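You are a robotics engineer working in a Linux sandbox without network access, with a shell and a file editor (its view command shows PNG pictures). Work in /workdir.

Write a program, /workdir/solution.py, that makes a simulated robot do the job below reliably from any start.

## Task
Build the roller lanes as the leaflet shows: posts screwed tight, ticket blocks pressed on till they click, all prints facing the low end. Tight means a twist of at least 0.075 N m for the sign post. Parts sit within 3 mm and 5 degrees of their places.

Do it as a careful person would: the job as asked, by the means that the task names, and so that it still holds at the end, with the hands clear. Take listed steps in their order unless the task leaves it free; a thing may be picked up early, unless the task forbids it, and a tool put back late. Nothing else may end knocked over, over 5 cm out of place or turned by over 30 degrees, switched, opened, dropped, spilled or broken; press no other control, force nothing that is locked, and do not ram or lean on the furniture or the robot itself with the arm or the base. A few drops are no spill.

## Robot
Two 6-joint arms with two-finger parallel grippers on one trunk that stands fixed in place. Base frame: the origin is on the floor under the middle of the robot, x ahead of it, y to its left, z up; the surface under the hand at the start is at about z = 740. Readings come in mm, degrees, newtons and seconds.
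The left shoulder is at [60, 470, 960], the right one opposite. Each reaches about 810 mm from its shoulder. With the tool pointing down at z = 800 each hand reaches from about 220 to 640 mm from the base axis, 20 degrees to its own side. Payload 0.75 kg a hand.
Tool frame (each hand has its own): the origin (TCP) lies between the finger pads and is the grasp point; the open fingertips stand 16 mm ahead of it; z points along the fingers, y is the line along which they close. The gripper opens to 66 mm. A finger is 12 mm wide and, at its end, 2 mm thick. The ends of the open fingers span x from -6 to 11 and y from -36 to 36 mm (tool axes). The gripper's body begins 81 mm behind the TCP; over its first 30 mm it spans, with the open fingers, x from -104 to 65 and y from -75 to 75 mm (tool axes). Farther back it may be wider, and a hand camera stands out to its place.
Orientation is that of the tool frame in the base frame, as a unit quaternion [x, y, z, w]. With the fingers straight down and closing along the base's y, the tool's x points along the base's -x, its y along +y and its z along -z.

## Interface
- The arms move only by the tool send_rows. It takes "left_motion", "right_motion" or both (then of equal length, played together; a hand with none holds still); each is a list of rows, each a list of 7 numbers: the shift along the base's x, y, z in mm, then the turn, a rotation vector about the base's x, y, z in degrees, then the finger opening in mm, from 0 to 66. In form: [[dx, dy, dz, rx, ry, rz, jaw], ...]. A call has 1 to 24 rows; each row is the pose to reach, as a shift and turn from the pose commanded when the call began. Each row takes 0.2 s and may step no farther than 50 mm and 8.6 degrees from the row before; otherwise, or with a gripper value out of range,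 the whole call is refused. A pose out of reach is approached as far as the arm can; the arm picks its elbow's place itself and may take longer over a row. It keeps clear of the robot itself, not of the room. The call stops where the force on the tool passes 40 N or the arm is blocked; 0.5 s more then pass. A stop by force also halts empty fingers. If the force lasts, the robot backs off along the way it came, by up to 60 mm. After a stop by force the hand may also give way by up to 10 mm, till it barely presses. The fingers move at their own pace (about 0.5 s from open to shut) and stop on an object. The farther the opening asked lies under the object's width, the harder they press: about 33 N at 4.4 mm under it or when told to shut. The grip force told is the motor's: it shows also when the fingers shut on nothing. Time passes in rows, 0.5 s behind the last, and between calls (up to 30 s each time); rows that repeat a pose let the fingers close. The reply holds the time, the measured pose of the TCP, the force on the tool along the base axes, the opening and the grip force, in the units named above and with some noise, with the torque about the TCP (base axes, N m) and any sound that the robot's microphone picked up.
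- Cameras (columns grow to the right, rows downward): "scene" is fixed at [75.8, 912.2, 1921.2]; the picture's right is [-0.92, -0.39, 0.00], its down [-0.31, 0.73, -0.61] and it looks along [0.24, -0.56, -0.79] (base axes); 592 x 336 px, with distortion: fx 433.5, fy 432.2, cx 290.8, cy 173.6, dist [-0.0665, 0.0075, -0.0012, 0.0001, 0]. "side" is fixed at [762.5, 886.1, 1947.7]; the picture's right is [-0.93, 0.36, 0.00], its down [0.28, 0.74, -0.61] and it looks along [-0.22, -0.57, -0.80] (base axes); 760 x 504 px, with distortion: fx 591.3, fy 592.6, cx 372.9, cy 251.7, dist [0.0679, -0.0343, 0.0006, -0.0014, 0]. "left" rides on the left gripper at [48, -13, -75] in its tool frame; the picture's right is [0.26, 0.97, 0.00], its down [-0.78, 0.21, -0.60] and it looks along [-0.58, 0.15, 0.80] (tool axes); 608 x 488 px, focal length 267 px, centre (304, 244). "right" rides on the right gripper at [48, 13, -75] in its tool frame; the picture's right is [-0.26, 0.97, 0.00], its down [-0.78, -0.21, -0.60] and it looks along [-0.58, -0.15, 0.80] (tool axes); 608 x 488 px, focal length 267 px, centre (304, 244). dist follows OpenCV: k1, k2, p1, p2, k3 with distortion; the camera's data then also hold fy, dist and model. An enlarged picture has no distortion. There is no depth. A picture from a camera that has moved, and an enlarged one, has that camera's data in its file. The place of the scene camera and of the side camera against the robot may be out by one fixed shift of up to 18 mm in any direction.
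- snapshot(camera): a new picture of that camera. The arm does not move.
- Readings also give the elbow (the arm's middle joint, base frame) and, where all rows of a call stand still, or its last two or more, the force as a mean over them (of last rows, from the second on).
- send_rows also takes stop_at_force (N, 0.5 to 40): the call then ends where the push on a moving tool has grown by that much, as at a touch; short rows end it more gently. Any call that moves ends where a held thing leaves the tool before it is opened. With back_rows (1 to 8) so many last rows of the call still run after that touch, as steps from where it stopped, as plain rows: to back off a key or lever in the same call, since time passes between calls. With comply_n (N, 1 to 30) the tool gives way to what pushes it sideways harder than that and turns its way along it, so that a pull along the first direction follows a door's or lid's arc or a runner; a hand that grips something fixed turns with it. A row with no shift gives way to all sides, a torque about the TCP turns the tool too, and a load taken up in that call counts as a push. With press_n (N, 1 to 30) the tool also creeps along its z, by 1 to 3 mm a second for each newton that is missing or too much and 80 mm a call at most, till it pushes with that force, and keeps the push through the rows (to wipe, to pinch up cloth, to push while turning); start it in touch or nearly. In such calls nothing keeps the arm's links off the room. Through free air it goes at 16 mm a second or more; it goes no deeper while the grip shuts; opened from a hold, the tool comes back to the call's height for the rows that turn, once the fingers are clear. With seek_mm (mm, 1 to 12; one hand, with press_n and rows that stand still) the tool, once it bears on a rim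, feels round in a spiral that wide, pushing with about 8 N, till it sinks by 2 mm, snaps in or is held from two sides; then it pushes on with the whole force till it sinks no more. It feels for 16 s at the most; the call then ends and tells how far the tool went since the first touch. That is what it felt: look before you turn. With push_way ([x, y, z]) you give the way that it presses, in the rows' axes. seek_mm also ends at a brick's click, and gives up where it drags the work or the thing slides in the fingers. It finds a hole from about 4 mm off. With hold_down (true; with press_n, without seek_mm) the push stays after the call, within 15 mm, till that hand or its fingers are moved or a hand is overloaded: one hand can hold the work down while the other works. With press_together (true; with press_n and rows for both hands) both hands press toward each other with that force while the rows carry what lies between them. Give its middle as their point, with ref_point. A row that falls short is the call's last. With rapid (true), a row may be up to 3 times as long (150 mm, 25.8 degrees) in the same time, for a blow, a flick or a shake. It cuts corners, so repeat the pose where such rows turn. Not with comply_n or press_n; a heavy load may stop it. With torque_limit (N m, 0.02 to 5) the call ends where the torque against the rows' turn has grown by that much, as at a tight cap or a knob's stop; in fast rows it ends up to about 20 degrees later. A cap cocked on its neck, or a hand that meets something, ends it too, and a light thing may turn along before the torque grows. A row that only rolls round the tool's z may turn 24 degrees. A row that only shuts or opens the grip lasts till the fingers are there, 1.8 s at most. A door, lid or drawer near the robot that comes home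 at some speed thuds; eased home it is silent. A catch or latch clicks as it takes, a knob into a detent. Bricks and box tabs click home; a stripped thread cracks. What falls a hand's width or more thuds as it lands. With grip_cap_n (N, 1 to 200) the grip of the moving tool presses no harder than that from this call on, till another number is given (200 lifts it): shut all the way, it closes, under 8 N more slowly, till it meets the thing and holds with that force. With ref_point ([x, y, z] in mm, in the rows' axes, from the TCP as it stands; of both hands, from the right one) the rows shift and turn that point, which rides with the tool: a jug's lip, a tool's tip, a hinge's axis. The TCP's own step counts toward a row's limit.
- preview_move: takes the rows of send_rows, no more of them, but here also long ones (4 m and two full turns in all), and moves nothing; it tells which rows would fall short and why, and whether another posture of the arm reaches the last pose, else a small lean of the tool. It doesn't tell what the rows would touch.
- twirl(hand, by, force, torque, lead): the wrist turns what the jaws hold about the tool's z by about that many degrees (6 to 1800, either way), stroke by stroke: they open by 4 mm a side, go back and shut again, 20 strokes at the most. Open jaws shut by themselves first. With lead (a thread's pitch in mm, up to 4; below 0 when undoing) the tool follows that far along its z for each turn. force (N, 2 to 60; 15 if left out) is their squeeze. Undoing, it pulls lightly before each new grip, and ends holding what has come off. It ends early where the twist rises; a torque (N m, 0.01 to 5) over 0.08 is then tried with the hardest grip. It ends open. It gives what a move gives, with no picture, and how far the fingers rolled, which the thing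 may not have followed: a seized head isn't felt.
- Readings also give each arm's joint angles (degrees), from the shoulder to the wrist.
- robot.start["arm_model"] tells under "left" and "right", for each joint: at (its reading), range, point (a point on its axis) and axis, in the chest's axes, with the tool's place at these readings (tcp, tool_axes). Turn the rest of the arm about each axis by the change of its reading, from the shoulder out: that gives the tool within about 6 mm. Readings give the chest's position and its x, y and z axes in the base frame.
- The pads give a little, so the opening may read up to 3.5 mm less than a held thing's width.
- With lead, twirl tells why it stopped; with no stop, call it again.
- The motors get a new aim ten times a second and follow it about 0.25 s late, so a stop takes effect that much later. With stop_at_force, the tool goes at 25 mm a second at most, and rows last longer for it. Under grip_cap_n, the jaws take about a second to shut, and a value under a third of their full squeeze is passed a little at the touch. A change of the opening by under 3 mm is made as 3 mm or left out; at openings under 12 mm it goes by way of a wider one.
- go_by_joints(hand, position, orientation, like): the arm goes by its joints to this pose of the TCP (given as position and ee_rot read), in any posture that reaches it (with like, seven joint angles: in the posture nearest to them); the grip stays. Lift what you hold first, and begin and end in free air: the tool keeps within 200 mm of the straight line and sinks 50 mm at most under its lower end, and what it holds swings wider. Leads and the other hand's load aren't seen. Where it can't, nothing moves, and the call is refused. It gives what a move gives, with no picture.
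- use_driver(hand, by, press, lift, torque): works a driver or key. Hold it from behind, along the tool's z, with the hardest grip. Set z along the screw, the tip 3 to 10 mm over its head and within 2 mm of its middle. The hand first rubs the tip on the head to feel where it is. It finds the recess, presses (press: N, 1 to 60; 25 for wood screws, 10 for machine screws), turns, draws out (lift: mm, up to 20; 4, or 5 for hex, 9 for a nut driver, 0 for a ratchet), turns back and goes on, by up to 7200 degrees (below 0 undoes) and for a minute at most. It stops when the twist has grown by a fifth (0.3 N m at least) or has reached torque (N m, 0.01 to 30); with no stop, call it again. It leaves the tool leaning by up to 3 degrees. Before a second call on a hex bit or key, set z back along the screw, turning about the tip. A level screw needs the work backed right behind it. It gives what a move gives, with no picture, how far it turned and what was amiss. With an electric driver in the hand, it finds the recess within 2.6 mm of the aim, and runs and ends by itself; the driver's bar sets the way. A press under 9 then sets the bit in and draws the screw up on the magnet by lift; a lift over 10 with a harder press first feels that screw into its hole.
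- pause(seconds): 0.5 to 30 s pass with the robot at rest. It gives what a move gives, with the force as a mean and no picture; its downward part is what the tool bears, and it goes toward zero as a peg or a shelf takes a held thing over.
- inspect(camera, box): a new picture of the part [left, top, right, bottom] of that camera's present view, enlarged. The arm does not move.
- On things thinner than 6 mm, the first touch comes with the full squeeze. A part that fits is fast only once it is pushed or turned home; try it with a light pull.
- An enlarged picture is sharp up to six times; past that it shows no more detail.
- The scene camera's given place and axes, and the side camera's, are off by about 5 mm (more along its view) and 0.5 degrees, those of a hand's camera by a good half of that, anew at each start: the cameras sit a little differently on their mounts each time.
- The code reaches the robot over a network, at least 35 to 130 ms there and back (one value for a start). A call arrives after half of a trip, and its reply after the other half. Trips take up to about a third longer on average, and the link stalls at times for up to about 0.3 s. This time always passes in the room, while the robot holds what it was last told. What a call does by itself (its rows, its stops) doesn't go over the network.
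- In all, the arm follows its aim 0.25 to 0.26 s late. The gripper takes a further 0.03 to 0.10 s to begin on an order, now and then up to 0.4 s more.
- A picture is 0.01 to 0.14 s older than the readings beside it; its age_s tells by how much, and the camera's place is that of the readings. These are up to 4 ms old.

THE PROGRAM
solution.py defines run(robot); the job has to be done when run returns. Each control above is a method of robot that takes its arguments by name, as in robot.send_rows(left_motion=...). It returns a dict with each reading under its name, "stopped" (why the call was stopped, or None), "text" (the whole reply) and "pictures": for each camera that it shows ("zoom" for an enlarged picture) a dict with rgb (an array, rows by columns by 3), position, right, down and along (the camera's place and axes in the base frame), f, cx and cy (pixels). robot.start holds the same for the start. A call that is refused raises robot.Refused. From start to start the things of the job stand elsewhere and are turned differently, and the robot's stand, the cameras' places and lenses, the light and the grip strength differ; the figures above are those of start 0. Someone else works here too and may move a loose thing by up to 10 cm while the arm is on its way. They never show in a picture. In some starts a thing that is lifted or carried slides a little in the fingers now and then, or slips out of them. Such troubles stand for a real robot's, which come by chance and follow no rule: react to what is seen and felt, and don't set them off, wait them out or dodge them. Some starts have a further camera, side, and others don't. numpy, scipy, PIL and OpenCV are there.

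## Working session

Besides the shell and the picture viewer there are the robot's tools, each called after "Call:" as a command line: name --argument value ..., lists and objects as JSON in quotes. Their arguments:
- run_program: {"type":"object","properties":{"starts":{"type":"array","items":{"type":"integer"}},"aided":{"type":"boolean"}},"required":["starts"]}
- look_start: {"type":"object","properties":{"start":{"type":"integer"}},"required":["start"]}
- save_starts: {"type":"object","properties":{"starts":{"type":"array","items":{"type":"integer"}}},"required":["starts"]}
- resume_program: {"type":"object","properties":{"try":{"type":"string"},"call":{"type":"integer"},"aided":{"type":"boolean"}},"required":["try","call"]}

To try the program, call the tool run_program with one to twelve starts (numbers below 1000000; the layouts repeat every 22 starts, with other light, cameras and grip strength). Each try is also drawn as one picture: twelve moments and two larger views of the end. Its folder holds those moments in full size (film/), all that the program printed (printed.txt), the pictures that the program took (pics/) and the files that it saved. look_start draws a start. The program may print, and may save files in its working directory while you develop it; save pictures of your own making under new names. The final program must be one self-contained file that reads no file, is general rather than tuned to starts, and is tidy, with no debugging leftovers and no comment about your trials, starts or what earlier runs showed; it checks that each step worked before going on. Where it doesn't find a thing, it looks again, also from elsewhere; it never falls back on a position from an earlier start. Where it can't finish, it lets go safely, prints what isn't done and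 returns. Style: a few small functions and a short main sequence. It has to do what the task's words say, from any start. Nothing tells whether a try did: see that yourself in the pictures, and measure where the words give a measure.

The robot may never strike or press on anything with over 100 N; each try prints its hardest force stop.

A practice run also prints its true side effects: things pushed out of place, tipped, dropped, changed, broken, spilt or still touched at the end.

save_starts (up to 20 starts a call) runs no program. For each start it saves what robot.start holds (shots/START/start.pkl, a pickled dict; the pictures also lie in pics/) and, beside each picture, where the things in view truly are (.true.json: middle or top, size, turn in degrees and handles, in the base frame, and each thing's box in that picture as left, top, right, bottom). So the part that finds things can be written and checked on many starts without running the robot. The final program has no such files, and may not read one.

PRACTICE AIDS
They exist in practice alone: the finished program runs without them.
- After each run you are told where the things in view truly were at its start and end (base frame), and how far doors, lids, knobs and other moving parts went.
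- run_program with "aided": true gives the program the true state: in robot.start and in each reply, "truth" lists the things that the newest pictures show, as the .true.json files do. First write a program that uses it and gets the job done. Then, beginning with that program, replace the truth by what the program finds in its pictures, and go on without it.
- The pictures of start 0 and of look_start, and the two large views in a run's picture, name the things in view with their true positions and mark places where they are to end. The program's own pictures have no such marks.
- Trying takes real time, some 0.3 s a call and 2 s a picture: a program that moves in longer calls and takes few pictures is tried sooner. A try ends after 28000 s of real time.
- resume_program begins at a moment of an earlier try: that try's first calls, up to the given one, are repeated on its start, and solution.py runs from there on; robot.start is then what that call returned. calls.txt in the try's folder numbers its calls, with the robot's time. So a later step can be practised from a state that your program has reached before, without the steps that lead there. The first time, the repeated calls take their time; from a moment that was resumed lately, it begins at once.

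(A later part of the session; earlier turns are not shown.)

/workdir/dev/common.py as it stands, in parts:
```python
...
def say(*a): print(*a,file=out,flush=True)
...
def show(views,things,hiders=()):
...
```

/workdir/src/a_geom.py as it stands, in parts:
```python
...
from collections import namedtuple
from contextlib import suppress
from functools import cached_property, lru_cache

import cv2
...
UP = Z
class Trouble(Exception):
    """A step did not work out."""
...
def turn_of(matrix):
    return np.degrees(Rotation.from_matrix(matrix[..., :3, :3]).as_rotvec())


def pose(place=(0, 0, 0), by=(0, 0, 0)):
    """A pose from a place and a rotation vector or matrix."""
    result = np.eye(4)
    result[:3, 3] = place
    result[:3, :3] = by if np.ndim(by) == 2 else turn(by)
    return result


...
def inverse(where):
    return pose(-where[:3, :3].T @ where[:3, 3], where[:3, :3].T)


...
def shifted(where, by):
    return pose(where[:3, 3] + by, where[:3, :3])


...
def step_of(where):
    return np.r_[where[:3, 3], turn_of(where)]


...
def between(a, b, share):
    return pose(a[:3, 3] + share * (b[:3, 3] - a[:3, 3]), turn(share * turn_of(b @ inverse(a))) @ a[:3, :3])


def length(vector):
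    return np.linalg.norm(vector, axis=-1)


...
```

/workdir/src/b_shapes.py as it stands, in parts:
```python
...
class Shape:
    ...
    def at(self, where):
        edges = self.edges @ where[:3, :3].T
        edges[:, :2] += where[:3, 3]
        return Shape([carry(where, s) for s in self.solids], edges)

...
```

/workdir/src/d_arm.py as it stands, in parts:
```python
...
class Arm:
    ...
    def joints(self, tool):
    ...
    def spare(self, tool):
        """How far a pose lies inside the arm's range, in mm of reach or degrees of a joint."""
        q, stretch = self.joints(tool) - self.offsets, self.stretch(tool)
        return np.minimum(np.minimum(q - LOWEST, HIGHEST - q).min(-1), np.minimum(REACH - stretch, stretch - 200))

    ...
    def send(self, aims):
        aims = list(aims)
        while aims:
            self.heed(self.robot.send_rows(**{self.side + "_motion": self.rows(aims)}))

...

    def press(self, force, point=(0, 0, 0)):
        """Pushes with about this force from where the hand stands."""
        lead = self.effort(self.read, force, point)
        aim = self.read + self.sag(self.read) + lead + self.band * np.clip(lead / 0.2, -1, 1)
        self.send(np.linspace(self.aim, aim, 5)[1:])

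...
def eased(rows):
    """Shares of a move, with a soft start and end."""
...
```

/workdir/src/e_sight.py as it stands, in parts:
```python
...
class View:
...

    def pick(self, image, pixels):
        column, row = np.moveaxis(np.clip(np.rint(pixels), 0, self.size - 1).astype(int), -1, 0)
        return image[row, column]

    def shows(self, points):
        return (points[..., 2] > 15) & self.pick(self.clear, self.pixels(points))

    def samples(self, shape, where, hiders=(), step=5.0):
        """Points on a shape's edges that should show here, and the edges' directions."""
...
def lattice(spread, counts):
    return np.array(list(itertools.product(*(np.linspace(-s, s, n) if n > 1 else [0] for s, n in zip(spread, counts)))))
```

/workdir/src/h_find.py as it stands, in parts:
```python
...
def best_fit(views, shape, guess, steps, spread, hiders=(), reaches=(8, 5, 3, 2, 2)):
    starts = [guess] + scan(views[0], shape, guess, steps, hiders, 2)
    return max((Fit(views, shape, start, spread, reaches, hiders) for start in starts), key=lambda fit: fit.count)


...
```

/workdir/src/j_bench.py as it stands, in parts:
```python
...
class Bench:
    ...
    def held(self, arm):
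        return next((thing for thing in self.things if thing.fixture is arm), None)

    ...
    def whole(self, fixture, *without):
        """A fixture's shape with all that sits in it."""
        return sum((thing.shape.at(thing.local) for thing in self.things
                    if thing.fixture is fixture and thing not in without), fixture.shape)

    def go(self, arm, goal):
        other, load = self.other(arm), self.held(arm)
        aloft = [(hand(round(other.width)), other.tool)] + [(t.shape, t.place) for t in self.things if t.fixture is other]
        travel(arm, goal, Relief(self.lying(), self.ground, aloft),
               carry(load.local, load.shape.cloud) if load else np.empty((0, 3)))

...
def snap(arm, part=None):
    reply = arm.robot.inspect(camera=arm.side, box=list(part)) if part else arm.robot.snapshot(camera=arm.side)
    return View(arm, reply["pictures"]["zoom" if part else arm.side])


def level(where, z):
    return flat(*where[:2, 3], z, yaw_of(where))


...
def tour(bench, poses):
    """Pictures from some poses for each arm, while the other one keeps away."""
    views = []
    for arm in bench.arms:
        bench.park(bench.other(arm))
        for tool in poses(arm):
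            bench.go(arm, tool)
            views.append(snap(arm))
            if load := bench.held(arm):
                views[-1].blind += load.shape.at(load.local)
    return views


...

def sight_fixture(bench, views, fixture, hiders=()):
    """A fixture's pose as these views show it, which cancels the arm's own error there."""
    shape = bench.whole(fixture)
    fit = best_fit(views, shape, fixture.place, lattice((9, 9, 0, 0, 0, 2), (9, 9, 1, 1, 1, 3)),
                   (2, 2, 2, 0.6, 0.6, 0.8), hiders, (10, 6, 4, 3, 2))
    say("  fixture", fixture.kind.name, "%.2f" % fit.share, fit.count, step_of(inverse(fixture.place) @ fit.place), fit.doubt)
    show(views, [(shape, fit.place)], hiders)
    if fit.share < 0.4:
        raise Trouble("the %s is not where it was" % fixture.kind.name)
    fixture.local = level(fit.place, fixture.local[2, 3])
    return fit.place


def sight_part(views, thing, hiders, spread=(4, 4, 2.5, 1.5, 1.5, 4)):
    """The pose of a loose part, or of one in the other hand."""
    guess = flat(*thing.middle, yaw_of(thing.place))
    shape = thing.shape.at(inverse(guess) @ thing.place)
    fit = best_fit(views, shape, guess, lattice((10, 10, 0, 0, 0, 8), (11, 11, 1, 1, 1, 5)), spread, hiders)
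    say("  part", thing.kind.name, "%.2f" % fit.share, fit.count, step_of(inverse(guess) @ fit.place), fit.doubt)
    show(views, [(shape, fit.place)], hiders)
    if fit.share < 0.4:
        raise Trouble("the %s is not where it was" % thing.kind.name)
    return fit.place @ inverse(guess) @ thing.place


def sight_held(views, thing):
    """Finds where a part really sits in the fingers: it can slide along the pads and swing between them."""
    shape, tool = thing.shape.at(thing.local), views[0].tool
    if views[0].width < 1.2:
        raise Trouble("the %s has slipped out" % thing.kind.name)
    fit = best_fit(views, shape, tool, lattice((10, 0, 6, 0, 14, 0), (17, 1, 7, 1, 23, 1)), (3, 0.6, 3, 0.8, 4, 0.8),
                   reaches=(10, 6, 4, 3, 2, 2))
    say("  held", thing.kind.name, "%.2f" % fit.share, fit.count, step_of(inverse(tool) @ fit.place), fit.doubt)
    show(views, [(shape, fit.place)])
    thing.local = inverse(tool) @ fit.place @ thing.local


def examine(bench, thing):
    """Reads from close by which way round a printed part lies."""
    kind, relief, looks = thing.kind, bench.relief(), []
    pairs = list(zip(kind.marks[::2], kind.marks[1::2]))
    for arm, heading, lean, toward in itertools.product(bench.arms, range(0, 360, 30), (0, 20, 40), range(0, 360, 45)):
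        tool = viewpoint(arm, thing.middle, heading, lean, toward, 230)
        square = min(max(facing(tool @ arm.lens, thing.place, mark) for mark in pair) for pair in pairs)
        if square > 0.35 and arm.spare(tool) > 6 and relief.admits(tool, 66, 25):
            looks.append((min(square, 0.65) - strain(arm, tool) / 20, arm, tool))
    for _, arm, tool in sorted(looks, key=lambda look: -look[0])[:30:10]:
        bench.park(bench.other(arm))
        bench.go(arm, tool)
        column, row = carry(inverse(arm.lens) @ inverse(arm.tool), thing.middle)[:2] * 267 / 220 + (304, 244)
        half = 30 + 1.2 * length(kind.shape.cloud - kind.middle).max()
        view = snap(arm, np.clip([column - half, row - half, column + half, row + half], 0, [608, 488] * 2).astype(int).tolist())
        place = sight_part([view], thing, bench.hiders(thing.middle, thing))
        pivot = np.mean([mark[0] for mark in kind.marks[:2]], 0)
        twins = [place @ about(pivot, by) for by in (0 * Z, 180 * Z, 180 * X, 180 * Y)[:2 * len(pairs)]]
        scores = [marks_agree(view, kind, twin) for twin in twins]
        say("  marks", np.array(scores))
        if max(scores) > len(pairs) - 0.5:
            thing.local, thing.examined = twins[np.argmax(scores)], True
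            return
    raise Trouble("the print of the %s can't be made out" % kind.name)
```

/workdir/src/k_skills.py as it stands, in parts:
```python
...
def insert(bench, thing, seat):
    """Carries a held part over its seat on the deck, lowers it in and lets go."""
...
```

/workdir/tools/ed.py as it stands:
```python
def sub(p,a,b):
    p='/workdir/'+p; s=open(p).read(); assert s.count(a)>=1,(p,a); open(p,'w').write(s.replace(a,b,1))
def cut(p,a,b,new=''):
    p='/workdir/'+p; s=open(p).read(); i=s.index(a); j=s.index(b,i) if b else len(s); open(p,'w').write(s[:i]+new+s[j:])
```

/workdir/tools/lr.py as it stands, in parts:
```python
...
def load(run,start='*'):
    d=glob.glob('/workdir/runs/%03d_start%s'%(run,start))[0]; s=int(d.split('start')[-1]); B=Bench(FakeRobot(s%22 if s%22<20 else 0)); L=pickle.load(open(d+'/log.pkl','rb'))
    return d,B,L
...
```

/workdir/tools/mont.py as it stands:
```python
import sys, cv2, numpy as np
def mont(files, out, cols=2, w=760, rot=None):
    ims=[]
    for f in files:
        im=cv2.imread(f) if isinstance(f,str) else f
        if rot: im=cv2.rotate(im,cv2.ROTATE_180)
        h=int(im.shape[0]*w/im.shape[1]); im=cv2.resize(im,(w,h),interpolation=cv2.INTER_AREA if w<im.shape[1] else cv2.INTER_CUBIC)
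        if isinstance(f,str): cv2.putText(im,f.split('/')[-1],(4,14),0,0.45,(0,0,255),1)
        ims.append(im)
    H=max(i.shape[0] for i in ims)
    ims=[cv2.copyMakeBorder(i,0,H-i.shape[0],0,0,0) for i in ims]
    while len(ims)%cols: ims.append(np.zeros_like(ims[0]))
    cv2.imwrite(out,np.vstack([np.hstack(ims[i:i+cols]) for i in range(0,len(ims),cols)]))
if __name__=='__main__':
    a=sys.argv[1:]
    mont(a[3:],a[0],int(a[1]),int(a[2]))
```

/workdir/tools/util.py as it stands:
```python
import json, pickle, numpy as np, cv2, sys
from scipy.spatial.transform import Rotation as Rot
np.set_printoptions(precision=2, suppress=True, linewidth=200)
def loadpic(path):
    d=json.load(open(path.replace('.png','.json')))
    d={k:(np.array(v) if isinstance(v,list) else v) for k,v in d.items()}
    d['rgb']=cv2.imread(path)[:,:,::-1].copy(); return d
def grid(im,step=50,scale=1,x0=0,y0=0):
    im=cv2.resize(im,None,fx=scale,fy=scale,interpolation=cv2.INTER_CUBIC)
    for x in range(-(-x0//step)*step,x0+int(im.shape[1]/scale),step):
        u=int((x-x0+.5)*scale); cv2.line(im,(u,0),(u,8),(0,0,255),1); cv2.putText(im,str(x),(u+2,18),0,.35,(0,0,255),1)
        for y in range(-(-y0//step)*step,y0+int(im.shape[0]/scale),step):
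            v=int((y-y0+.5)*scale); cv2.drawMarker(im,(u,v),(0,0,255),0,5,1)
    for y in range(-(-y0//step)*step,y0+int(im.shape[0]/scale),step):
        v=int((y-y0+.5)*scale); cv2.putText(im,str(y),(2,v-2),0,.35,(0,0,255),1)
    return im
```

```bash
cd /workdir && grep -hE "stroke" runs/027_start13/out.txt runs/028_start13/out.txt | cut -c1-110; sed -n 1,40p tools/off.py; cat tools/t41.py | head -30
```

```text
stroke right 11 29.999999999999993
  stroke 80 [ 2.43 -0.98 -1.06] F [-12.  -14.7   1. ] M [0.13, -0.04, 0.0] w 13.7 33.2  
  stroke 160 [-1.82  0.48  0.03] F [ -9.6 -13.1   3.5] M [0.08, -0.14, 0.06] w 13.3 32.7  
  stroke 240 [-1.16  0.34  1.52] F [-10.5 -13.6   3.2] M [0.26, -0.06, 0.09] w 13.7 32.5  
  stroke 320 [-0.52  0.27 -0.55] F [-11.  -15.6   3.6] M [0.23, 0.03, 0.11] w 13.7 33.0  
  stroke 392 [-0.53  0.25  0.86] F [8.4 9.5 5.4] M [-0.09, 0.08, -0.1] w 13.7 33.2 stopped in row 12 (right ha
  stroke 472 [-0.81  0.3   0.56] F [ -9.1 -12.4   2.9] M [0.23, 0.03, 0.13] w 13.7 32.6  
  stroke 552 [-0.28  0.5   0.42] F [-10.9 -13.9   4.4] M [0.19, 0.02, 0.07] w 13.7 33.2  
  stroke 632 [-0.91  0.49  0.27] F [ -6.5 -11.    3.8] M [0.17, 0.07, 0.05] w 13.7 33.4  
  stroke 712 [-1.31  0.41  0.53] F [ -9.3 -12.7   3.2] M [0.31, -0.06, 0.06] w 13.7 33.3  
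  stroke 792 [-1.06  0.49 -0.85] F [ -9.6 -13.1   4.7] M [0.23, 0.02, 0.05] w 13.5 32.3  
  stroke 872 [-0.75  0.44  0.51] F [ -9.7 -13.    3.9] M [0.19, -0.03, 0.09] w 13.7 33.4  
  stroke 952 [-1.29  0.51 -0.38] F [-10.4 -13.7   5.4] M [0.07, -0.07, 0.05] w 13.5 32.9  
  stroke 1032 [-1.21  0.75  1.03] F [ -8.  -12.9   2.9] M [0.24, -0.04, 0.08] w 13.7 32.8  
  stroke 1112 [-1.05  0.48  0.17] F [-10.7 -14.3   4.7] M [0.02, 0.02, 0.12] w 13.5 32.7  
  stroke 1192 [-0.86  0.54  0.3 ] F [-10.2 -13.6   3.2] M [0.16, -0.06, 0.25] w 13.7 33.2  
  stroke 1272 [-1.06  0.44  0.42] F [ -9.6 -13.9   3.3] M [0.18, -0.04, 0.24] w 13.7 33.2  
  stroke 1352 [-1.86  0.29  1.4 ] F [-10.1 -15.6   3. ] M [0.13, 0.0, 0.21] w 13.7 33.5  
  stroke 1432 [-1.48  0.52  1.29] F [-10.7 -14.    3.5] M [0.19, -0.08, 0.2] w 13.7 33.4  
  stroke 1512 [-1.43  0.58  1.64] F [-10.1 -14.2   4. ] M [0.12, -0.03, 0.2] w 13.7 32.5  
  stroke 1592 [-0.57  0.33 -1.73] F [-12.  -15.1   0.6] M [0.23, 0.0, 0.19] w 13.7 33.0  
  stroke 1672 [0.42 0.64 0.68] F [-10.6 -12.9   3.3] M [0.12, -0.03, 0.25] w 13.7 33.4  
  stroke 1752 [-1.29  0.85  0.06] F [ -8.3 -12.8   3.4] M [0.23, -0.02, 0.19] w 13.7 33.0  
  stroke 1832 [-0.69  0.69  1.32] F [ -9.9 -14.    4.2] M [0.19, -0.06, 0.2] w 13.7 33.3  
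  stroke 1912 [-0.21  0.58  1.22] F [ -9.7 -13.4   3.7] M [0.2, -0.02, 0.2] w 13.7 32.9  
  stroke 1992 [-0.26  0.47  1.21] F [-10.6 -14.1   2.9] M [0.12, -0.05, 0.21] w 13.7 33.5  
  stroke 2072 [-0.37  0.69  0.91] F [ -9.4 -14.3   3.1] M [0.14, -0.05, 0.21] w 13.7 33.2  
  stroke 2152 [-1.76  0.55  0.34] F [-10.3 -14.4   3.9] M [0.07, 0.01, 0.21] w 13.7 32.2  
  stroke 2232 [0.22 0.7  1.65] F [ -9.9 -13.2   2. ] M [0.18, -0.05, 0.24] w 13.7 33.2  
  stroke 2312 [-1.97  0.75  0.6 ] F [-10.1 -14.9   3.7] M [0.14, -0.05, 0.22] w 13.7 32.8  
  stroke 2392 [-1.55  0.58  1.37] F [-10.7 -14.6   3.6] M [0.13, 0.02, 0.2] w 13.7 33.0  
  stroke 2472 [-1.37  0.74  0.83] F [-10.8 -15.    2.9] M [0.13, -0.05, 0.21] w 13.7 33.1  
  stroke 2552 [-1.47  0.77  0.53] F [ -9.9 -14.6   2.8] M [0.16, -0.02, 0.2] w 13.7 32.8  
stroke right 11 29.999999999999993
  stroke 80 [-0.35  0.22  0.66] F [ -9.1 -14.1   4.1] M [0.13, -0.04, 0.19] w 13.7 33.9  
  stroke 160 [-0.35  0.47  1.07] F [ -9.  -13.1   3.1] M [0.19, -0.05, 0.2] w 13.7 32.7  
  stroke 240 [-1.46  0.54  1.27] F [-10.9 -14.9   2.9] M [0.13, -0.04, 0.19] w 13.7 33.0  
  stroke 320 [0.16 0.48 1.04] F [-10.6 -14.8   2. ] M [0.17, -0.15, 0.24] w 13.7 33.0  
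  stroke 400 [-1.41  0.49  1.09] F [ -9.2 -13.9   3.3] M [0.18, -0.01, 0.17] w 13.7 32.9  
  stroke 480 [-1.65  0.7   0.56] F [ -9.7 -14.6   3. ] M [0.11, -0.02, 0.17] w 13.7 33.0  
  stroke 560 [-1.46  0.57  0.09] F [-11.8 -15.6   4.1] M [0.21, -0.06, 0.18] w 13.7 33.0  
  stroke 560 [0.33 1.64 3.59] F [6.9 5.4 3.1] M [-0.03, -0.13, -0.19] w 13.5 33.3 stopped in row 3 (right hand
  stroke 640 [1.08 0.43 0.53] F [-12.3 -14.2   0. ] M [0.29, 0.01, 0.22] w 13.8 32.8  
  stroke 720 [0.8  0.71 3.38] F [ -9.9 -14.1   3.7] M [0.17, 0.0, 0.19] w 13.7 32.8  
  stroke 800 [0.3  0.95 1.21] F [-10.7 -15.2   3.6] M [0.23, -0.04, 0.22] w 13.7 32.6  
  stroke 880 [-1.63  0.67  0.31] F [ -9.5 -14.7   4.7] M [0.14, 0.01, 0.18] w 13.7 32.8  
  stroke 960 [-1.02  0.87  1.38] F [-10.2 -15.2   3.4] M [0.15, 0.0, 0.24] w 13.7 33.1  
  stroke 1040 [-2.26  1.01  0.  ] F [ -9.8 -13.8   3.4] M [0.19, -0.03, 0.2] w 13.7 33.2  
  stroke 1120 [-1.59  0.94  1.7 ] F [ -9.4 -14.6   2.4] M [0.22, -0.03, 0.19] w 13.7 33.3  
  stroke 1200 [-2.    0.86  1.11] F [ -9.2 -14.6   3.6] M [0.1, -0.06, 0.19] w 13.7 33.0  
  stroke 1280 [-2.33  1.13  1.51] F [ -9.1 -14.5   4.5] M [0.14, -0.07, 0.21] w 13.7 32.5  
  stroke 1360 [-0.25  0.92  0.07] F [-10.2 -14.3   0.6] M [0.26, 0.02, 0.23] w 13.8 33.0  
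  stroke 1440 [-0.6   1.48 -0.4 ] F [ -9.5 -13.5   5.3] M [0.16, -0.06, 0.23] w 13.7 32.9  
  stroke 1520 [-0.3   1.31  1.09] F [-10.8 -14.9   3.2] M [0.12, -0.04, 0.27] w 13.7 32.7  
  stroke 1600 [-1.24  1.13 -0.34] F [ -9.9 -13.1   4.2] M [0.1, 0.03, 0.18] w 13.7 33.2  
  stroke 1680 [-1.13  1.24  0.8 ] F [-10.2 -14.1   2.7] M [0.13, -0.04, 0.19] w 13.7 33.3  
  stroke 1760 [-1.91  1.12  0.36] F [-10.7 -14.4   4.1] M [0.12, 0.0, 0.19] w 13.7 32.9  
  stroke 1840 [-2.28  0.95  1.51] F [ -9.1 -13.6   5.5] M [0.11, -0.06, 0.2] w 13.7 32.8  
  stroke 1920 [-2.23  1.37  3.26] F [ -9.1 -13.3   6.9] M [0.08, -0.03, 0.18] w 13.7 33.4  
  stroke 2000 [1.96 0.75 3.76] F [-12.9 -17.5  -0.6] M [0.35, 0.05, 0.2] w 13.8 33.2  
  stroke 2080 [-1.93  0.99  1.3 ] F [-11.  -14.9   3.7] M [0.13, -0.06, 0.19] w 13.7 33.0  
  stroke 2160 [-0.9   1.23  1.7 ] F [-10.3 -13.7   4.8] M [0.11, -0.03, 0.19] w 13.7 32.7  
  stroke 2240 [-0.88  1.05  1.51] F [-10.7 -13.7   2.9] M [0.2, 0.01, 0.23] w 13.7 33.4  
  stroke 2320 [-1.52  1.57  0.73] F [ -9.1 -13.4   3.2] M [0.14, -0.04, 0.17] w 13.7 33.0  
  stroke 2400 [-1.06  1.22  0.41] F [-10.7 -13.8   5.5] M [0.11, -0.07, 0.23] w 13.7 32.4  
  stroke 2480 [-0.22  1.45  1.94] F [ -9.7 -13.2   3.8] M [0.17, -0.02, 0.2] w 13.7 32.9  
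  stroke 2528 [-1.65  0.33  1.82] F [4.8 5.  6.1] M [-0.34, 0.2, -0.08] w 13.3 33.4 stopped in row 10 (right h
stroke right 12 29.999999999999993
  stroke 88 [-0.61  0.11  0.87] F [ -9.  -14.4   1.9] M [0.18, -0.05, 0.21] w 13.7 32.8  
  stroke 176 [-0.63 -0.05  1.01] F [ -9.8 -13.1   3.2] M [0.2, 0.04, 0.2] w 13.7 32.9  
  stroke 264 [-0.17 -0.07  0.95] F [-10.6 -14.1   3.1] M [0.18, -0.01, 0.24] w 13.7 33.2  
  stroke 352 [0.61 0.21 0.62] F [-11.3 -12.9   2.9] M [0.17, -0.04, 0.19] w 13.7 32.9  
  stroke 440 [ 0.31 -0.21  1.42] F [-10.5 -13.9   3.6] M [0.22, 0.02, 0.24] w 13.7 33.7  
  stroke 528 [1.52 0.06 1.2 ] F [-10.2 -13.9   3.8] M [0.13, -0.06, 0.22] w 13.7 32.7  
  stroke 616 [-0.28 -0.16  0.42] F [-10.4 -14.7   3. ] M [0.19, -0.06, 0.25] w 13.7 32.6  
  stroke 704 [-0.58 -0.41 -4.54] F [-10.  -14.6   2.2] M [0.3, 0.02, 0.24] w 13.7 33.5  
  stroke 792 [-0.28 -0.12  0.85] F [-10.4 -14.8   4.5] M [0.17, -0.05, 0.26] w 13.7 33.0  
  stroke 880 [-0.37  0.07  1.  ] F [ -9.6 -13.2   3.2] M [0.23, 0.01, 0.2] w 13.7 33.4  
  stroke 968 [-0.38  0.04  0.95] F [-10.1 -13.6   3.4] M [0.17, -0.03, 0.23] w 13.7 32.8  
  stroke 1056 [-0.28  1.22  1.06] F [-10.7 -14.    3.1] M [0.18, -0.02, 0.23] w 13.7 32.7  
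  stroke 1144 [-0.79  1.39  1.3 ] F [-10.5 -13.7   3.6] M [0.14, -0.05, 0.22] w 13.7 32.9  
  stroke 1232 [-0.27  1.32  1.37] F [-10.7 -13.9   3.3] M [0.18, -0.05, 0.21] w 13.7 32.8  
  stroke 1320 [-0.77  1.36  0.9 ] F [ -9.7 -13.4   3.5] M [0.23, -0.06, 0.21] w 13.7 32.7  
  stroke 1408 [-1.23  1.47  1.51] F [ -9.6 -14.1   2.7] M [0.18, -0.04, 0.21] w 13.7 33.5  
  stroke 1496 [-2.2   1.48  0.81] F [-10.4 -13.8   4.6] M [0.21, -0.01, 0.21] w 13.7 32.7  
  stroke 1584 [-1.06  1.33  1.69] F [ -9.6 -13.6   2.8] M [0.19, -0.01, 0.22] w 13.7 33.5  
  stroke 1672 [-1.36  1.45  1.09] F [-10.5 -14.9   2.5] M [0.18, 0.04, 0.2] w 13.7 33.0  
  stroke 1760 [-1.4   1.54  0.71] F [-10.3 -14.5   3.1] M [0.14, 0.01, 0.2] w 13.7 33.0  
  stroke 1848 [-1.    1.37  0.93] F [-10.2 -15.    2.8] M [0.25, -0.03, 0.22] w 13.7 32.5  
  stroke 1936 [-0.77  1.44  0.2 ] F [-10.8 -13.8   3.2] M [0.15, -0.01, 0.18] w 13.7 32.9  
  stroke 2024 [-1.76  1.61  0.42] F [-11.1 -14.1   3.7] M [0.14, -0.03, 0.19] w 13.7 33.1  
  stroke 2112 [ 1.65  1.81 -4.23] F [-10.6 -14.3   2.3] M [0.26, 0.01, 0.22] w 13.7 33.0  
  stroke 2200 [0.91 1.62 6.95] F [-11.9 -16.6  -0.9] M [0.25, -0.02, 0.19] w 13.8 33.0  
  stroke 2288 [-5.43  1.35 -6.73] F [ -9.2 -13.8   5.7] M [0.17, 0.02, 0.27] w 13.7 33.2  
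  stroke 2376 [-1.22  1.64  1.21] F [-10.  -14.    1.6] M [0.2, -0.02, 0.22] w 13.7 33.2  
  stroke 2464 [-1.83  1.95  0.51] F [-10.6 -14.3   3.5] M [0.13, -0.01, 0.2] w 13.7 33.1  
  stroke 2552 [-1.12  2.13  0.64] F [ -9.5 -13.8   3. ] M [0.22, -0.04, 0.23] w 13.7 32.7  
stroke right 11 29.999999999999993
  stroke 80 [-0.99  1.59  1.93] F [ -8.1 -12.7   2.3] M [0.26, -0.08, 0.1] w 13.7 32.8  
  stroke 160 [-0.77  1.54  0.2 ] F [ -9.2 -14.    3.2] M [0.24, -0.11, 0.1] w 13.3 32.8  
  stroke 240 [-1.67  1.38  0.26] F [-12.4 -15.4   4. ] M [0.19, 0.01, 0.13] w 13.7 32.9  
  stroke 320 [-1.81  1.72  0.38] F [-10.2 -14.6   2.8] M [0.22, 0.0, 0.1] w 13.7 32.7  
  stroke 400 [-1.61  1.55 -0.11] F [-12.  -17.1   4. ] M [0.26, 0.03, 0.09] w 13.3 32.9  
  stroke 480 [-2.26  1.64 -0.24] F [-10.3 -13.6   2.8] M [0.28, -0.06, 0.09] w 13.7 32.9  
  stroke 560 [-1.99  1.87 -0.06] F [ -7.8 -13.4   2.8] M [0.26, 0.03, 0.07] w 13.3 32.7  
  stroke 640 [-1.79  1.81 -0.16] F [ -7.7 -12.2   3.8] M [0.24, -0.01, 0.09] w 13.7 33.2  
  stroke 720 [-2.02  1.73  0.5 ] F [ -9.5 -14.7   2.9] M [0.36, -0.03, 0.08] w 13.3 32.9  
  stroke 800 [-1.71  1.66  0.58] F [-14.6 -18.3   6.6] M [0.22, 0.01, 0.09] w 13.7 33.0  
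  stroke 880 [-2.8   1.82 -0.5 ] F [ -7.5 -13.    3.6] M [0.34, 0.0, 0.1] w 13.3 32.9  
  stroke 960 [-1.44  1.65  0.18] F [-12.  -16.7   5.2] M [0.23, -0.07, 0.14] w 13.7 33.1  
  stroke 1040 [-2.37  1.92 -0.3 ] F [-11.8 -14.8   5. ] M [0.34, 0.0, 0.11] w 13.3 33.4  
  stroke 1120 [-2.63  1.88  0.39] F [ -9.2 -13.9   3.3] M [0.32, 0.01, 0.16] w 13.3 33.0  
  stroke 1200 [-2.24  1.82  0.36] F [-10.2 -15.6   3.9] M [0.24, 0.04, 0.14] w 13.3 32.7  
  stroke 1280 [-1.5   1.98  0.34] F [-10.8 -14.    5.2] M [0.16, -0.04, 0.1] w 13.3 33.1  
  stroke 1360 [-1.55  1.82  1.45] F [ -9.4 -14.5   3.1] M [0.38, 0.05, 0.13] w 13.3 33.3  
  stroke 1440 [-2.44  1.97  0.83] F [ -8.  -12.7   3.4] M [0.3, 0.0, 0.14] w 13.3 33.0  
  stroke 1520 [0.71 3.93 7.03] F [-11.  -17.8   1.3] M [0.3, 0.02, 0.15] w 13.7 33.0  
  stroke 1600 [-9.07  6.2  -1.38] F [ -1.3 -10.8   2.2] M [0.25, -0.11, 0.18] w 10.7 33.0  
  stroke 1680 [-8.23 10.06  7.54] F [ -8.1 -18.5  -0.1] M [0.19, -0.1, 0.16] w 10.3 32.7  
stroke right 13 29.999999999999993
  stroke 96 [-0.07  0.51  0.94] F [-10.8 -14.5   2.3] M [0.14, -0.07, 0.27] w 13.7 32.9  
  stroke 192 [1.21 0.26 1.  ] F [-11.  -14.4   4. ] M [0.19, -0.05, 0.26] w 13.7 33.6  
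  stroke 288 [1.22 0.23 0.23] F [-10.4 -15.1   2.1] M [0.21, -0.06, 0.25] w 13.7 33.1  
  stroke 384 [ 0.82  0.52 -1.04] F [ -9.5 -13.1   4.5] M [0.1, -0.05, 0.26] w 13.7 32.9  
  stroke 480 [-1.33  0.59  2.05] F [-10.9 -14.6   2. ] M [0.23, -0.05, 0.24] w 13.7 33.4  
  stroke 576 [2.1  1.03 5.94] F [-13.3 -16.4  -0.3] M [0.36, -0.04, 0.23] w 13.8 32.7  
  stroke 672 [-0.47  1.65  2.91] F [-11.9 -15.9   1.3] M [0.19, 0.0, 0.24] w 13.7 33.1  
  stroke 768 [-1.91  1.8   0.39] F [-10.3 -15.6   3.6] M [0.18, -0.01, 0.24] w 13.7 33.4  
  stroke 864 [-2.11  2.08  0.9 ] F [-10.8 -14.5   2.6] M [0.18, 0.0, 0.23] w 13.7 32.5  
  stroke 960 [-2.23  2.04  0.29] F [-10.2 -15.3   4. ] M [0.21, 0.0, 0.28] w 13.7 33.0  
  stroke 1056 [-0.27  1.68  3.  ] F [-12.2 -15.9   0.8] M [0.19, -0.03, 0.25] w 13.7 32.7  
  stroke 1152 [-0.23  1.96  4.74] F [-11.8 -17.    2.7] M [0.2, -0.03, 0.23] w 13.7 33.1  
  stroke 1248 [-1.82  2.5   1.38] F [-10.7 -14.9   3.1] M [0.18, -0.03, 0.26] w 13.7 33.1  
  stroke 1344 [-2.95  2.4  -0.07] F [ -9.1 -15.1   3.2] M [0.16, -0.03, 0.23] w 13.7 33.2  
  stroke 1440 [-1.75  2.52  1.27] F [-10.  -15.4   2.8] M [0.17, -0.02, 0.25] w 13.7 32.8  
  stroke 1536 [-3.84  2.8   0.19] F [-11.3 -14.9   4.3] M [0.18, -0.03, 0.28] w 13.7 32.9  
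  stroke 1632 [-2.13  2.67  0.57] F [-10.7 -16.7   3.8] M [0.16, -0.04, 0.25] w 13.7 33.3  
  stroke 1728 [-1.2   2.43  0.75] F [ -9.9 -15.3   2.3] M [0.15, -0.11, 0.24] w 13.7 33.3  
  stroke 1824 [-2.17  2.78  1.21] F [ -9.  -14.8   3.1] M [0.15, -0.02, 0.23] w 13.7 33.6  
  stroke 1920 [-1.97  2.53  1.2 ] F [ -9.7 -15.3   3.3] M [0.17, -0.01, 0.25] w 13.7 33.5  
  stroke 2016 [-1.71  2.48  1.19] F [ -9.7 -15.6   3. ] M [0.15, 0.01, 0.22] w 13.7 33.4  
  stroke 2112 [-1.49  2.74  0.97] F [-10.1 -14.7   2.7] M [0.19, -0.04, 0.23] w 13.7 33.1  
stroke right 22 9.999999999999975
  stroke 168 [ 0.65  0.13 -0.35] F [-12.4 -12.    2.9] M [0.3, -0.13, 0.06] w 13.7 33.2  
  stroke 336 [ 0.93 -0.61  0.52] F [-14.2 -12.6   3.5] M [0.32, -0.17, 0.06] w 13.7 32.9  
  stroke 504 [0.12 0.01 0.65] F [-15.  -13.4   3.8] M [0.31, -0.13, 0.1] w 13.5 33.4  
  stroke 672 [ 0.47 -0.84  1.08] F [-14.2 -12.2   4.7] M [0.15, 0.01, 0.01] w 13.5 33.3  
  stroke 840 [ 0.62 -1.01  1.65] F [-10.7 -11.1   1.6] M [0.3, -0.13, 0.04] w 13.7 32.9  
  stroke 1008 [-0.35  0.18  0.67] F [-13.1 -12.8   0.9] M [0.34, -0.19, 0.08] w 13.7 32.6  
  stroke 1176 [-0.68  0.23  1.87] F [-14.2 -13.8   2.2] M [0.23, -0.12, 0.2] w 13.7 32.9  
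  stroke 1344 [ 1.95 -2.62  3.64] F [-13.9 -10.3  -1.4] M [0.21, -0.23, 0.17] w 13.7 33.4  
  stroke 1512 [ 1.43 -1.57  3.32] F [-12.  -11.4  -0.4] M [0.27, -0.16, 0.15] w 13.7 32.8  
"""offline helpers: load src, fake arms"""
import sys,pickle,glob,json,time
sys.path.insert(0,'/workdir/tools')
for f in sorted(glob.glob('/workdir/src/*.py')): exec(compile(open(f).read(),f,'exec'),globals())
from util import loadpic, grid
from mont import mont
say=show=state=checkpoint=peek=lambda *a:None
np.set_printoptions(precision=2, suppress=True, linewidth=200)
class FakeRobot:
    def __init__(s,start): s.start=pickle.load(open(f'/workdir/shots/{start}/start.pkl','rb'))
def arms_for(start):
    r=FakeRobot(start); return {s:Arm(r,s) for s in ('left','right')}
def view_of(A,e):
    if e['pic']['rgb'].ndim<3: e['pic']['rgb']=cv2.imdecode(e['pic']['rgb'],1)
    a=A[e['side']]; a.read=e['read']; a.width=e['width']; return View(a,e['pic'])
def draw(view,things,scale=2,im=None,col=(0,0,255),hiders=(),gamma=1.0):
    if im is None: im=cv2.resize((255*(view.rgb[:,:,::-1]/255.)**gamma).astype(np.uint8),None,fx=scale,fy=scale,interpolation=cv2.INTER_CUBIC)
    for shape,where in things:
        P,D=view.samples(shape,where,hiders,4/scale*1.5)
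        for u in view.pixels(carry(inverse(view.camera)@where,P)): cv2.circle(im,(int((u[0]+.5)*scale*16-8),int((u[1]+.5)*scale*16-8)),10,col,-1,cv2.LINE_AA,4)
    return im
def ray(view,uv):
    c=view.camera; return c[:3,3],unit(c[:3,:3]@np.r_[(np.array(uv,float)-view.centre)/view.focal,1])
def meet(rays):
    M=[np.eye(3)-np.outer(d,d) for o,d in rays]; p=np.linalg.solve(sum(M),sum(m@o for m,(o,d) in zip(M,rays)))
    return p,[round(float(length(m@(p-o))),2) for m,(o,d) in zip(M,rays)]
def on_plane(r,where,axis,value):
    i=inverse(where); o=carry(i,r[0]); d=i[:3,:3]@r[1]; return o+d*(value-o[axis])/d[axis]
def load_run(run):
    run=glob.glob(f'/workdir/runs/{run:03d}_*')[0] if isinstance(run,int) else run
    start=int(run.split('start')[-1]); A=arms_for(start); c=pickle.load(open(f'/workdir/tmp/cal_{start}.pkl','rb'))
    for s,a in A.items(): a.offsets,a.mount_error,a.mounts=c[s]
    L=pickle.load(open(run+'/log.pkl','rb')); V={}
    for e in L:
        if e['kind']=='pic': v=view_of(A,e); v.entry=e; V.setdefault(e['tag'],[]).append(v)
    return A,V,c['deck'],L
def rectify(view,where,axis,value,us,vs,k=6,gamma=.7,step=10):
    ax=[i for i in range(3) if i!=axis]; U,W=np.meshgrid(np.arange(us[0],us[1],1/k),np.arange(vs[1],vs[0],-1/k)); P=np.full(U.shape+(3,),float(value)); P[...,ax[0]]=U; P[...,ax[1]]=W
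    im=cv2.remap((255*(view.rgb[:,:,::-1]/255.)**gamma).astype(np.uint8),view.pixels(carry(inverse(view.camera)@where,P)).astype(np.float32),None,cv2.INTER_CUBIC)
    for u in range(-400,400,step):
from lay import *
say=lambda *a:None
def world(s):
    B=Bench(FakeRobot(s)); W=pickle.load(open(f'/workdir/tmp/stock_{s}.pkl','rb')); B.table,B.ground=W['table'],W['ground']
    for n,p,f in W['things']:
        B.things.append(Thing(KINDS[n],p,f and B.one(f))); B.things[-1].examined=True
    for t in B.all('header'):
        h=[x for x in truths(s) if x['name']=='header sign'][0]
        if abs((yaw_of(t.place)-h['yaw']+180)%360-180)>90: t.local=t.local@about((0,-12,0),180*Z)
    return B
SEATS=[('post',flat(x,126,0)) for x in LANES]+[('rail',flat(x,0,0)) for x in RAIL_LINES]+[('roller',flat(x,*a)) for a in AXLES for x in LANES]+[('yellow block',flat(-48,-127,0)),('orange block',flat(48,-127,0))]+[('stop',flat(x,-94,5)) for x in LANES]+[('header',flat(0,126,100))]
def setcosts(B):
    deck=B.one('deck'); out=[]; made=[]
    for name,seat in SEATS:
        kind=KINDS[name]; rel=B.relief(); sets=[Sets(a,kind,deck.place@seat@kind.same,rel) for a in B.arms]; best=99
        for p in sets:
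            for k, in cheapest(p.least,min(best,9)):
                if p.least[k]>=best: break
                best=min(best,p.cost(k))
        out.append(best); made.append(Thing(kind,seat,deck)); B.things.append(made[-1])
    B.things=[t for t in B.things if t not in made]
    return out
if __name__=='__main__':
  for s in map(int,sys.argv[1:]):
    B=world(s); d=B.one('deck'); p=d.local; edge=GRID[cells(p[:3,3])[1],:,0][B.table[cells(p[:3,3])[1]]>0].min()
    B.things=[t for t in B.things if t.kind.name!='roller']
    print(s,np.rint(p[:2,3]),round(yaw_of(p)),'edge',edge,end=' ')
    for dx in (0,-45,-90,-130):
        d.local=shifted(p,[dx,0,0]); c=setcosts(B); w=int(np.argmax(c)); print('| %d: %s %.1f (%d>4)'%(dx,SEATS[w][0][:4],c[w],sum(x>4 for x in c)),end=' ')
        if max(c)<3: break
```

```bash
cd /workdir && cp -r src bak/src_ctx5 && cd tools && python3 - <<'EOF'
from ed import *
# ---- arm: advance
sub('src/d_arm.py','''    def press(self, force, point=(0, 0, 0)):''','''    def advance(self, start, goal, pace):
        """Goes on from one pose to the next with the lead that the aim has now."""
        path = np.array([between(start, goal, s) for s in eased(length((goal - start)[:3, 3]) / pace)])
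        self.send(self.aim + self.joints(path) - self.joints(start))

    def press(self, force, point=(0, 0, 0)):''')
# ---- views
sub('src/a_geom.py','from contextlib import suppress\n','from contextlib import suppress\nfrom copy import copy\n')
sub('src/e_sight.py','''    def pick(self, image, pixels):''','''    def behind(self, load):
        """The same view, blind where a held part shows."""
        view = copy(self)
        if load:
            view.blind += load.shape.at(load.local)
            vars(view).pop("clear", None)
        return view

    def pick(self, image, pixels):''')
sub('src/j_bench.py','''            views.append(snap(arm))
            if load := bench.held(arm):
                views[-1].blind += load.shape.at(load.local)
''','''            views.append(snap(arm).behind(bench.held(arm)))
''')
cut('src/j_bench.py','def sight_fixture','def sight_part','''def wider_view(bench, view, shape, place):
    """A picture from a pose near by that shows more of a shape; the hand comes back after it."""
    arm, here, trial = view.arm, view.tool, copy(view)

    def worth(tool):
        trial.read = arm.joints(tool) - arm.offsets
        shown = min(len(trial.samples(shape, place)[0]), 450)
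        return shown - length((tool - here)[:3, 3]) / 2 - 4 * length(turn_of(tool @ inverse(here)))

    tools = [shifted(here, step[:3] + 80 * UP) @ pose(by=step[3] * Y) for step in lattice((80, 80, 25, 20), (3, 3, 2, 3))]
    bench.go(arm, max((tool for tool in tools if arm.spare(tool) > 3), key=worth, default=here))
    view = snap(arm).behind(bench.held(arm))
    bench.go(arm, here)
    return view


def sight_fixture(bench, view, fixture):
    """A fixture's pose as a hand's camera shows it, which cancels the arm's own error there."""
    shape, views = bench.whole(fixture), [view.behind(bench.held(view.arm))]
    if len(views[0].samples(shape, fixture.place)[0]) < 220:
        views.insert(0, wider_view(bench, views[0], shape, fixture.place))
    fit = best_fit(views, shape, fixture.place, lattice((9, 9, 0, 0, 0, 2), (9, 9, 1, 1, 1, 3)),
                   (2, 2, 2, 0.6, 0.6, 0.8), reaches=(10, 6, 4, 3, 2))
    say("  fixture", fixture.kind.name, len(views), "%.2f" % fit.share, fit.count, step_of(inverse(fixture.place) @ fit.place), fit.doubt)
    show(views, [(shape, fit.place)])
    if fit.share < 0.4:
        raise Trouble("the %s is not where it was" % fixture.kind.name)
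    fixture.local = level(fit.place, fixture.local[2, 3])
    return fit.place


''')
cut('src/j_bench.py','    fit = best_fit(views, shape, tool, lattice((10, 0, 6','def examine','''    for reach, counts in (((10, 0, 6, 0, 14, 0), (17, 1, 7, 1, 23, 1)), ((22, 0, 14, 0, 45, 0), (23, 1, 13, 1, 31, 1))):
        fit = best_fit(views[::-1] if reach[0] > 10 else views, shape, tool, lattice(reach, counts), (3, 0.6, 3, 0.8, 4, 0.8), reaches=(10, 6, 4, 3, 2, 2))
        say("  held", thing.kind.name, "%.2f" % fit.share, fit.count, step_of(inverse(views[0].tool) @ fit.place), fit.doubt)
        if fit.share > 0.62:
            break
    show(views, [(shape, fit.place)])
    if fit.share < 0.4:
        raise Trouble("the %s can't be made out in the hand" % thing.kind.name)
    thing.local = inverse(tool) @ fit.place @ thing.local


''')
EOF
cd /workdir; python3 - <<'EOF'
import json,glob
f=glob.glob('/workdir/shots/13/pics/*scene*.true.json')[0]
T=json.load(open(f)); print(type(T)); 
for t in (T if isinstance(T,list) else T['things']): print({k:v for k,v in t.items() if k!='box'})
EOF
```

```text
<class 'dict'>
{'name': 'lane deck', 'centre': [423.0, -63.0, 756.0], 'size': [224.0, 280.0, 32.0], 'yaw': -98.0, 'tilt': 0, 'foot_top_z': [740.0, 772.0]}
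{'name': 'side rail', 'centre': [430.0, -260.0, 778.0], 'size': [16.0, 210.0, 67.0], 'yaw': -94.0, 'tilt': 0, 'foot_top_z': [745.0, 812.0]}
{'name': 'side rail', 'centre': [427.0, -310.0, 778.0], 'size': [16.0, 210.0, 67.0], 'yaw': -94.0, 'tilt': 0, 'foot_top_z': [745.0, 812.0]}
{'name': 'side rail', 'centre': [424.0, -360.0, 778.0], 'size': [16.0, 210.0, 67.0], 'yaw': -94.0, 'tilt': 0, 'foot_top_z': [745.0, 812.0]}
{'name': 'roller', 'centre': [331.0, 391.0, 754.0], 'size': [92.0, 22.0, 22.0], 'yaw': 119.0, 'tilt': 6, 'foot_top_z': [739.0, 770.0]}
{'name': 'roller', 'centre': [421.0, 185.0, 757.0], 'size': [92.0, 22.0, 22.0], 'yaw': 93.0, 'tilt': 0, 'foot_top_z': [746.0, 768.0]}
{'name': 'roller', 'centre': [539.0, 151.0, 751.0], 'size': [92.0, 22.0, 22.0], 'yaw': -102.0, 'tilt': 0, 'foot_top_z': [740.0, 762.0]}
{'name': 'roller', 'centre': [498.0, 302.0, 757.0], 'size': [92.0, 22.0, 22.0], 'yaw': -90.0, 'tilt': 0, 'foot_top_z': [746.0, 768.0]}
{'name': 'roller', 'centre': [364.0, 142.0, 757.0], 'size': [92.0, 22.0, 22.0], 'yaw': -88.0, 'tilt': 67, 'foot_top_z': [743.0, 771.0]}
{'name': 'roller', 'centre': [477.0, 436.0, 751.0], 'size': [92.0, 22.0, 22.0], 'yaw': 6.0, 'tilt': 0, 'foot_top_z': [740.0, 762.0]}
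{'name': 'roller', 'centre': [616.0, 132.0, 751.0], 'size': [92.0, 22.0, 22.0], 'yaw': 54.0, 'tilt': 0, 'foot_top_z': [740.0, 762.0]}
{'name': 'roller', 'centre': [465.0, 134.0, 757.0], 'size': [92.0, 22.0, 22.0], 'yaw': -92.0, 'tilt': 90, 'foot_top_z': [746.0, 768.0]}
{'name': 'front stop', 'centre': [334.0, -439.0, 774.0], 'size': [92.0, 9.0, 60.0], 'yaw': -94.0, 'tilt': 0, 'foot_top_z': [744.0, 804.0]}
{'name': 'front stop', 'centre': [384.0, -442.0, 774.0], 'size': [92.0, 9.0, 60.0], 'yaw': -94.0, 'tilt': 0, 'foot_top_z': [744.0, 804.0]}
{'name': 'header sign', 'centre': [680.0, -157.0, 765.0], 'size': [190.0, 24.0, 50.0], 'yaw': -121.0, 'tilt': 0, 'foot_top_z': [740.0, 790.0]}
{'name': 'sign post', 'centre': [460.0, -422.0, 815.0], 'size': [15.0, 15.0, 119.0], 'yaw': -94.0, 'tilt': 0, 'foot_top_z': [756.0, 875.0]}
```

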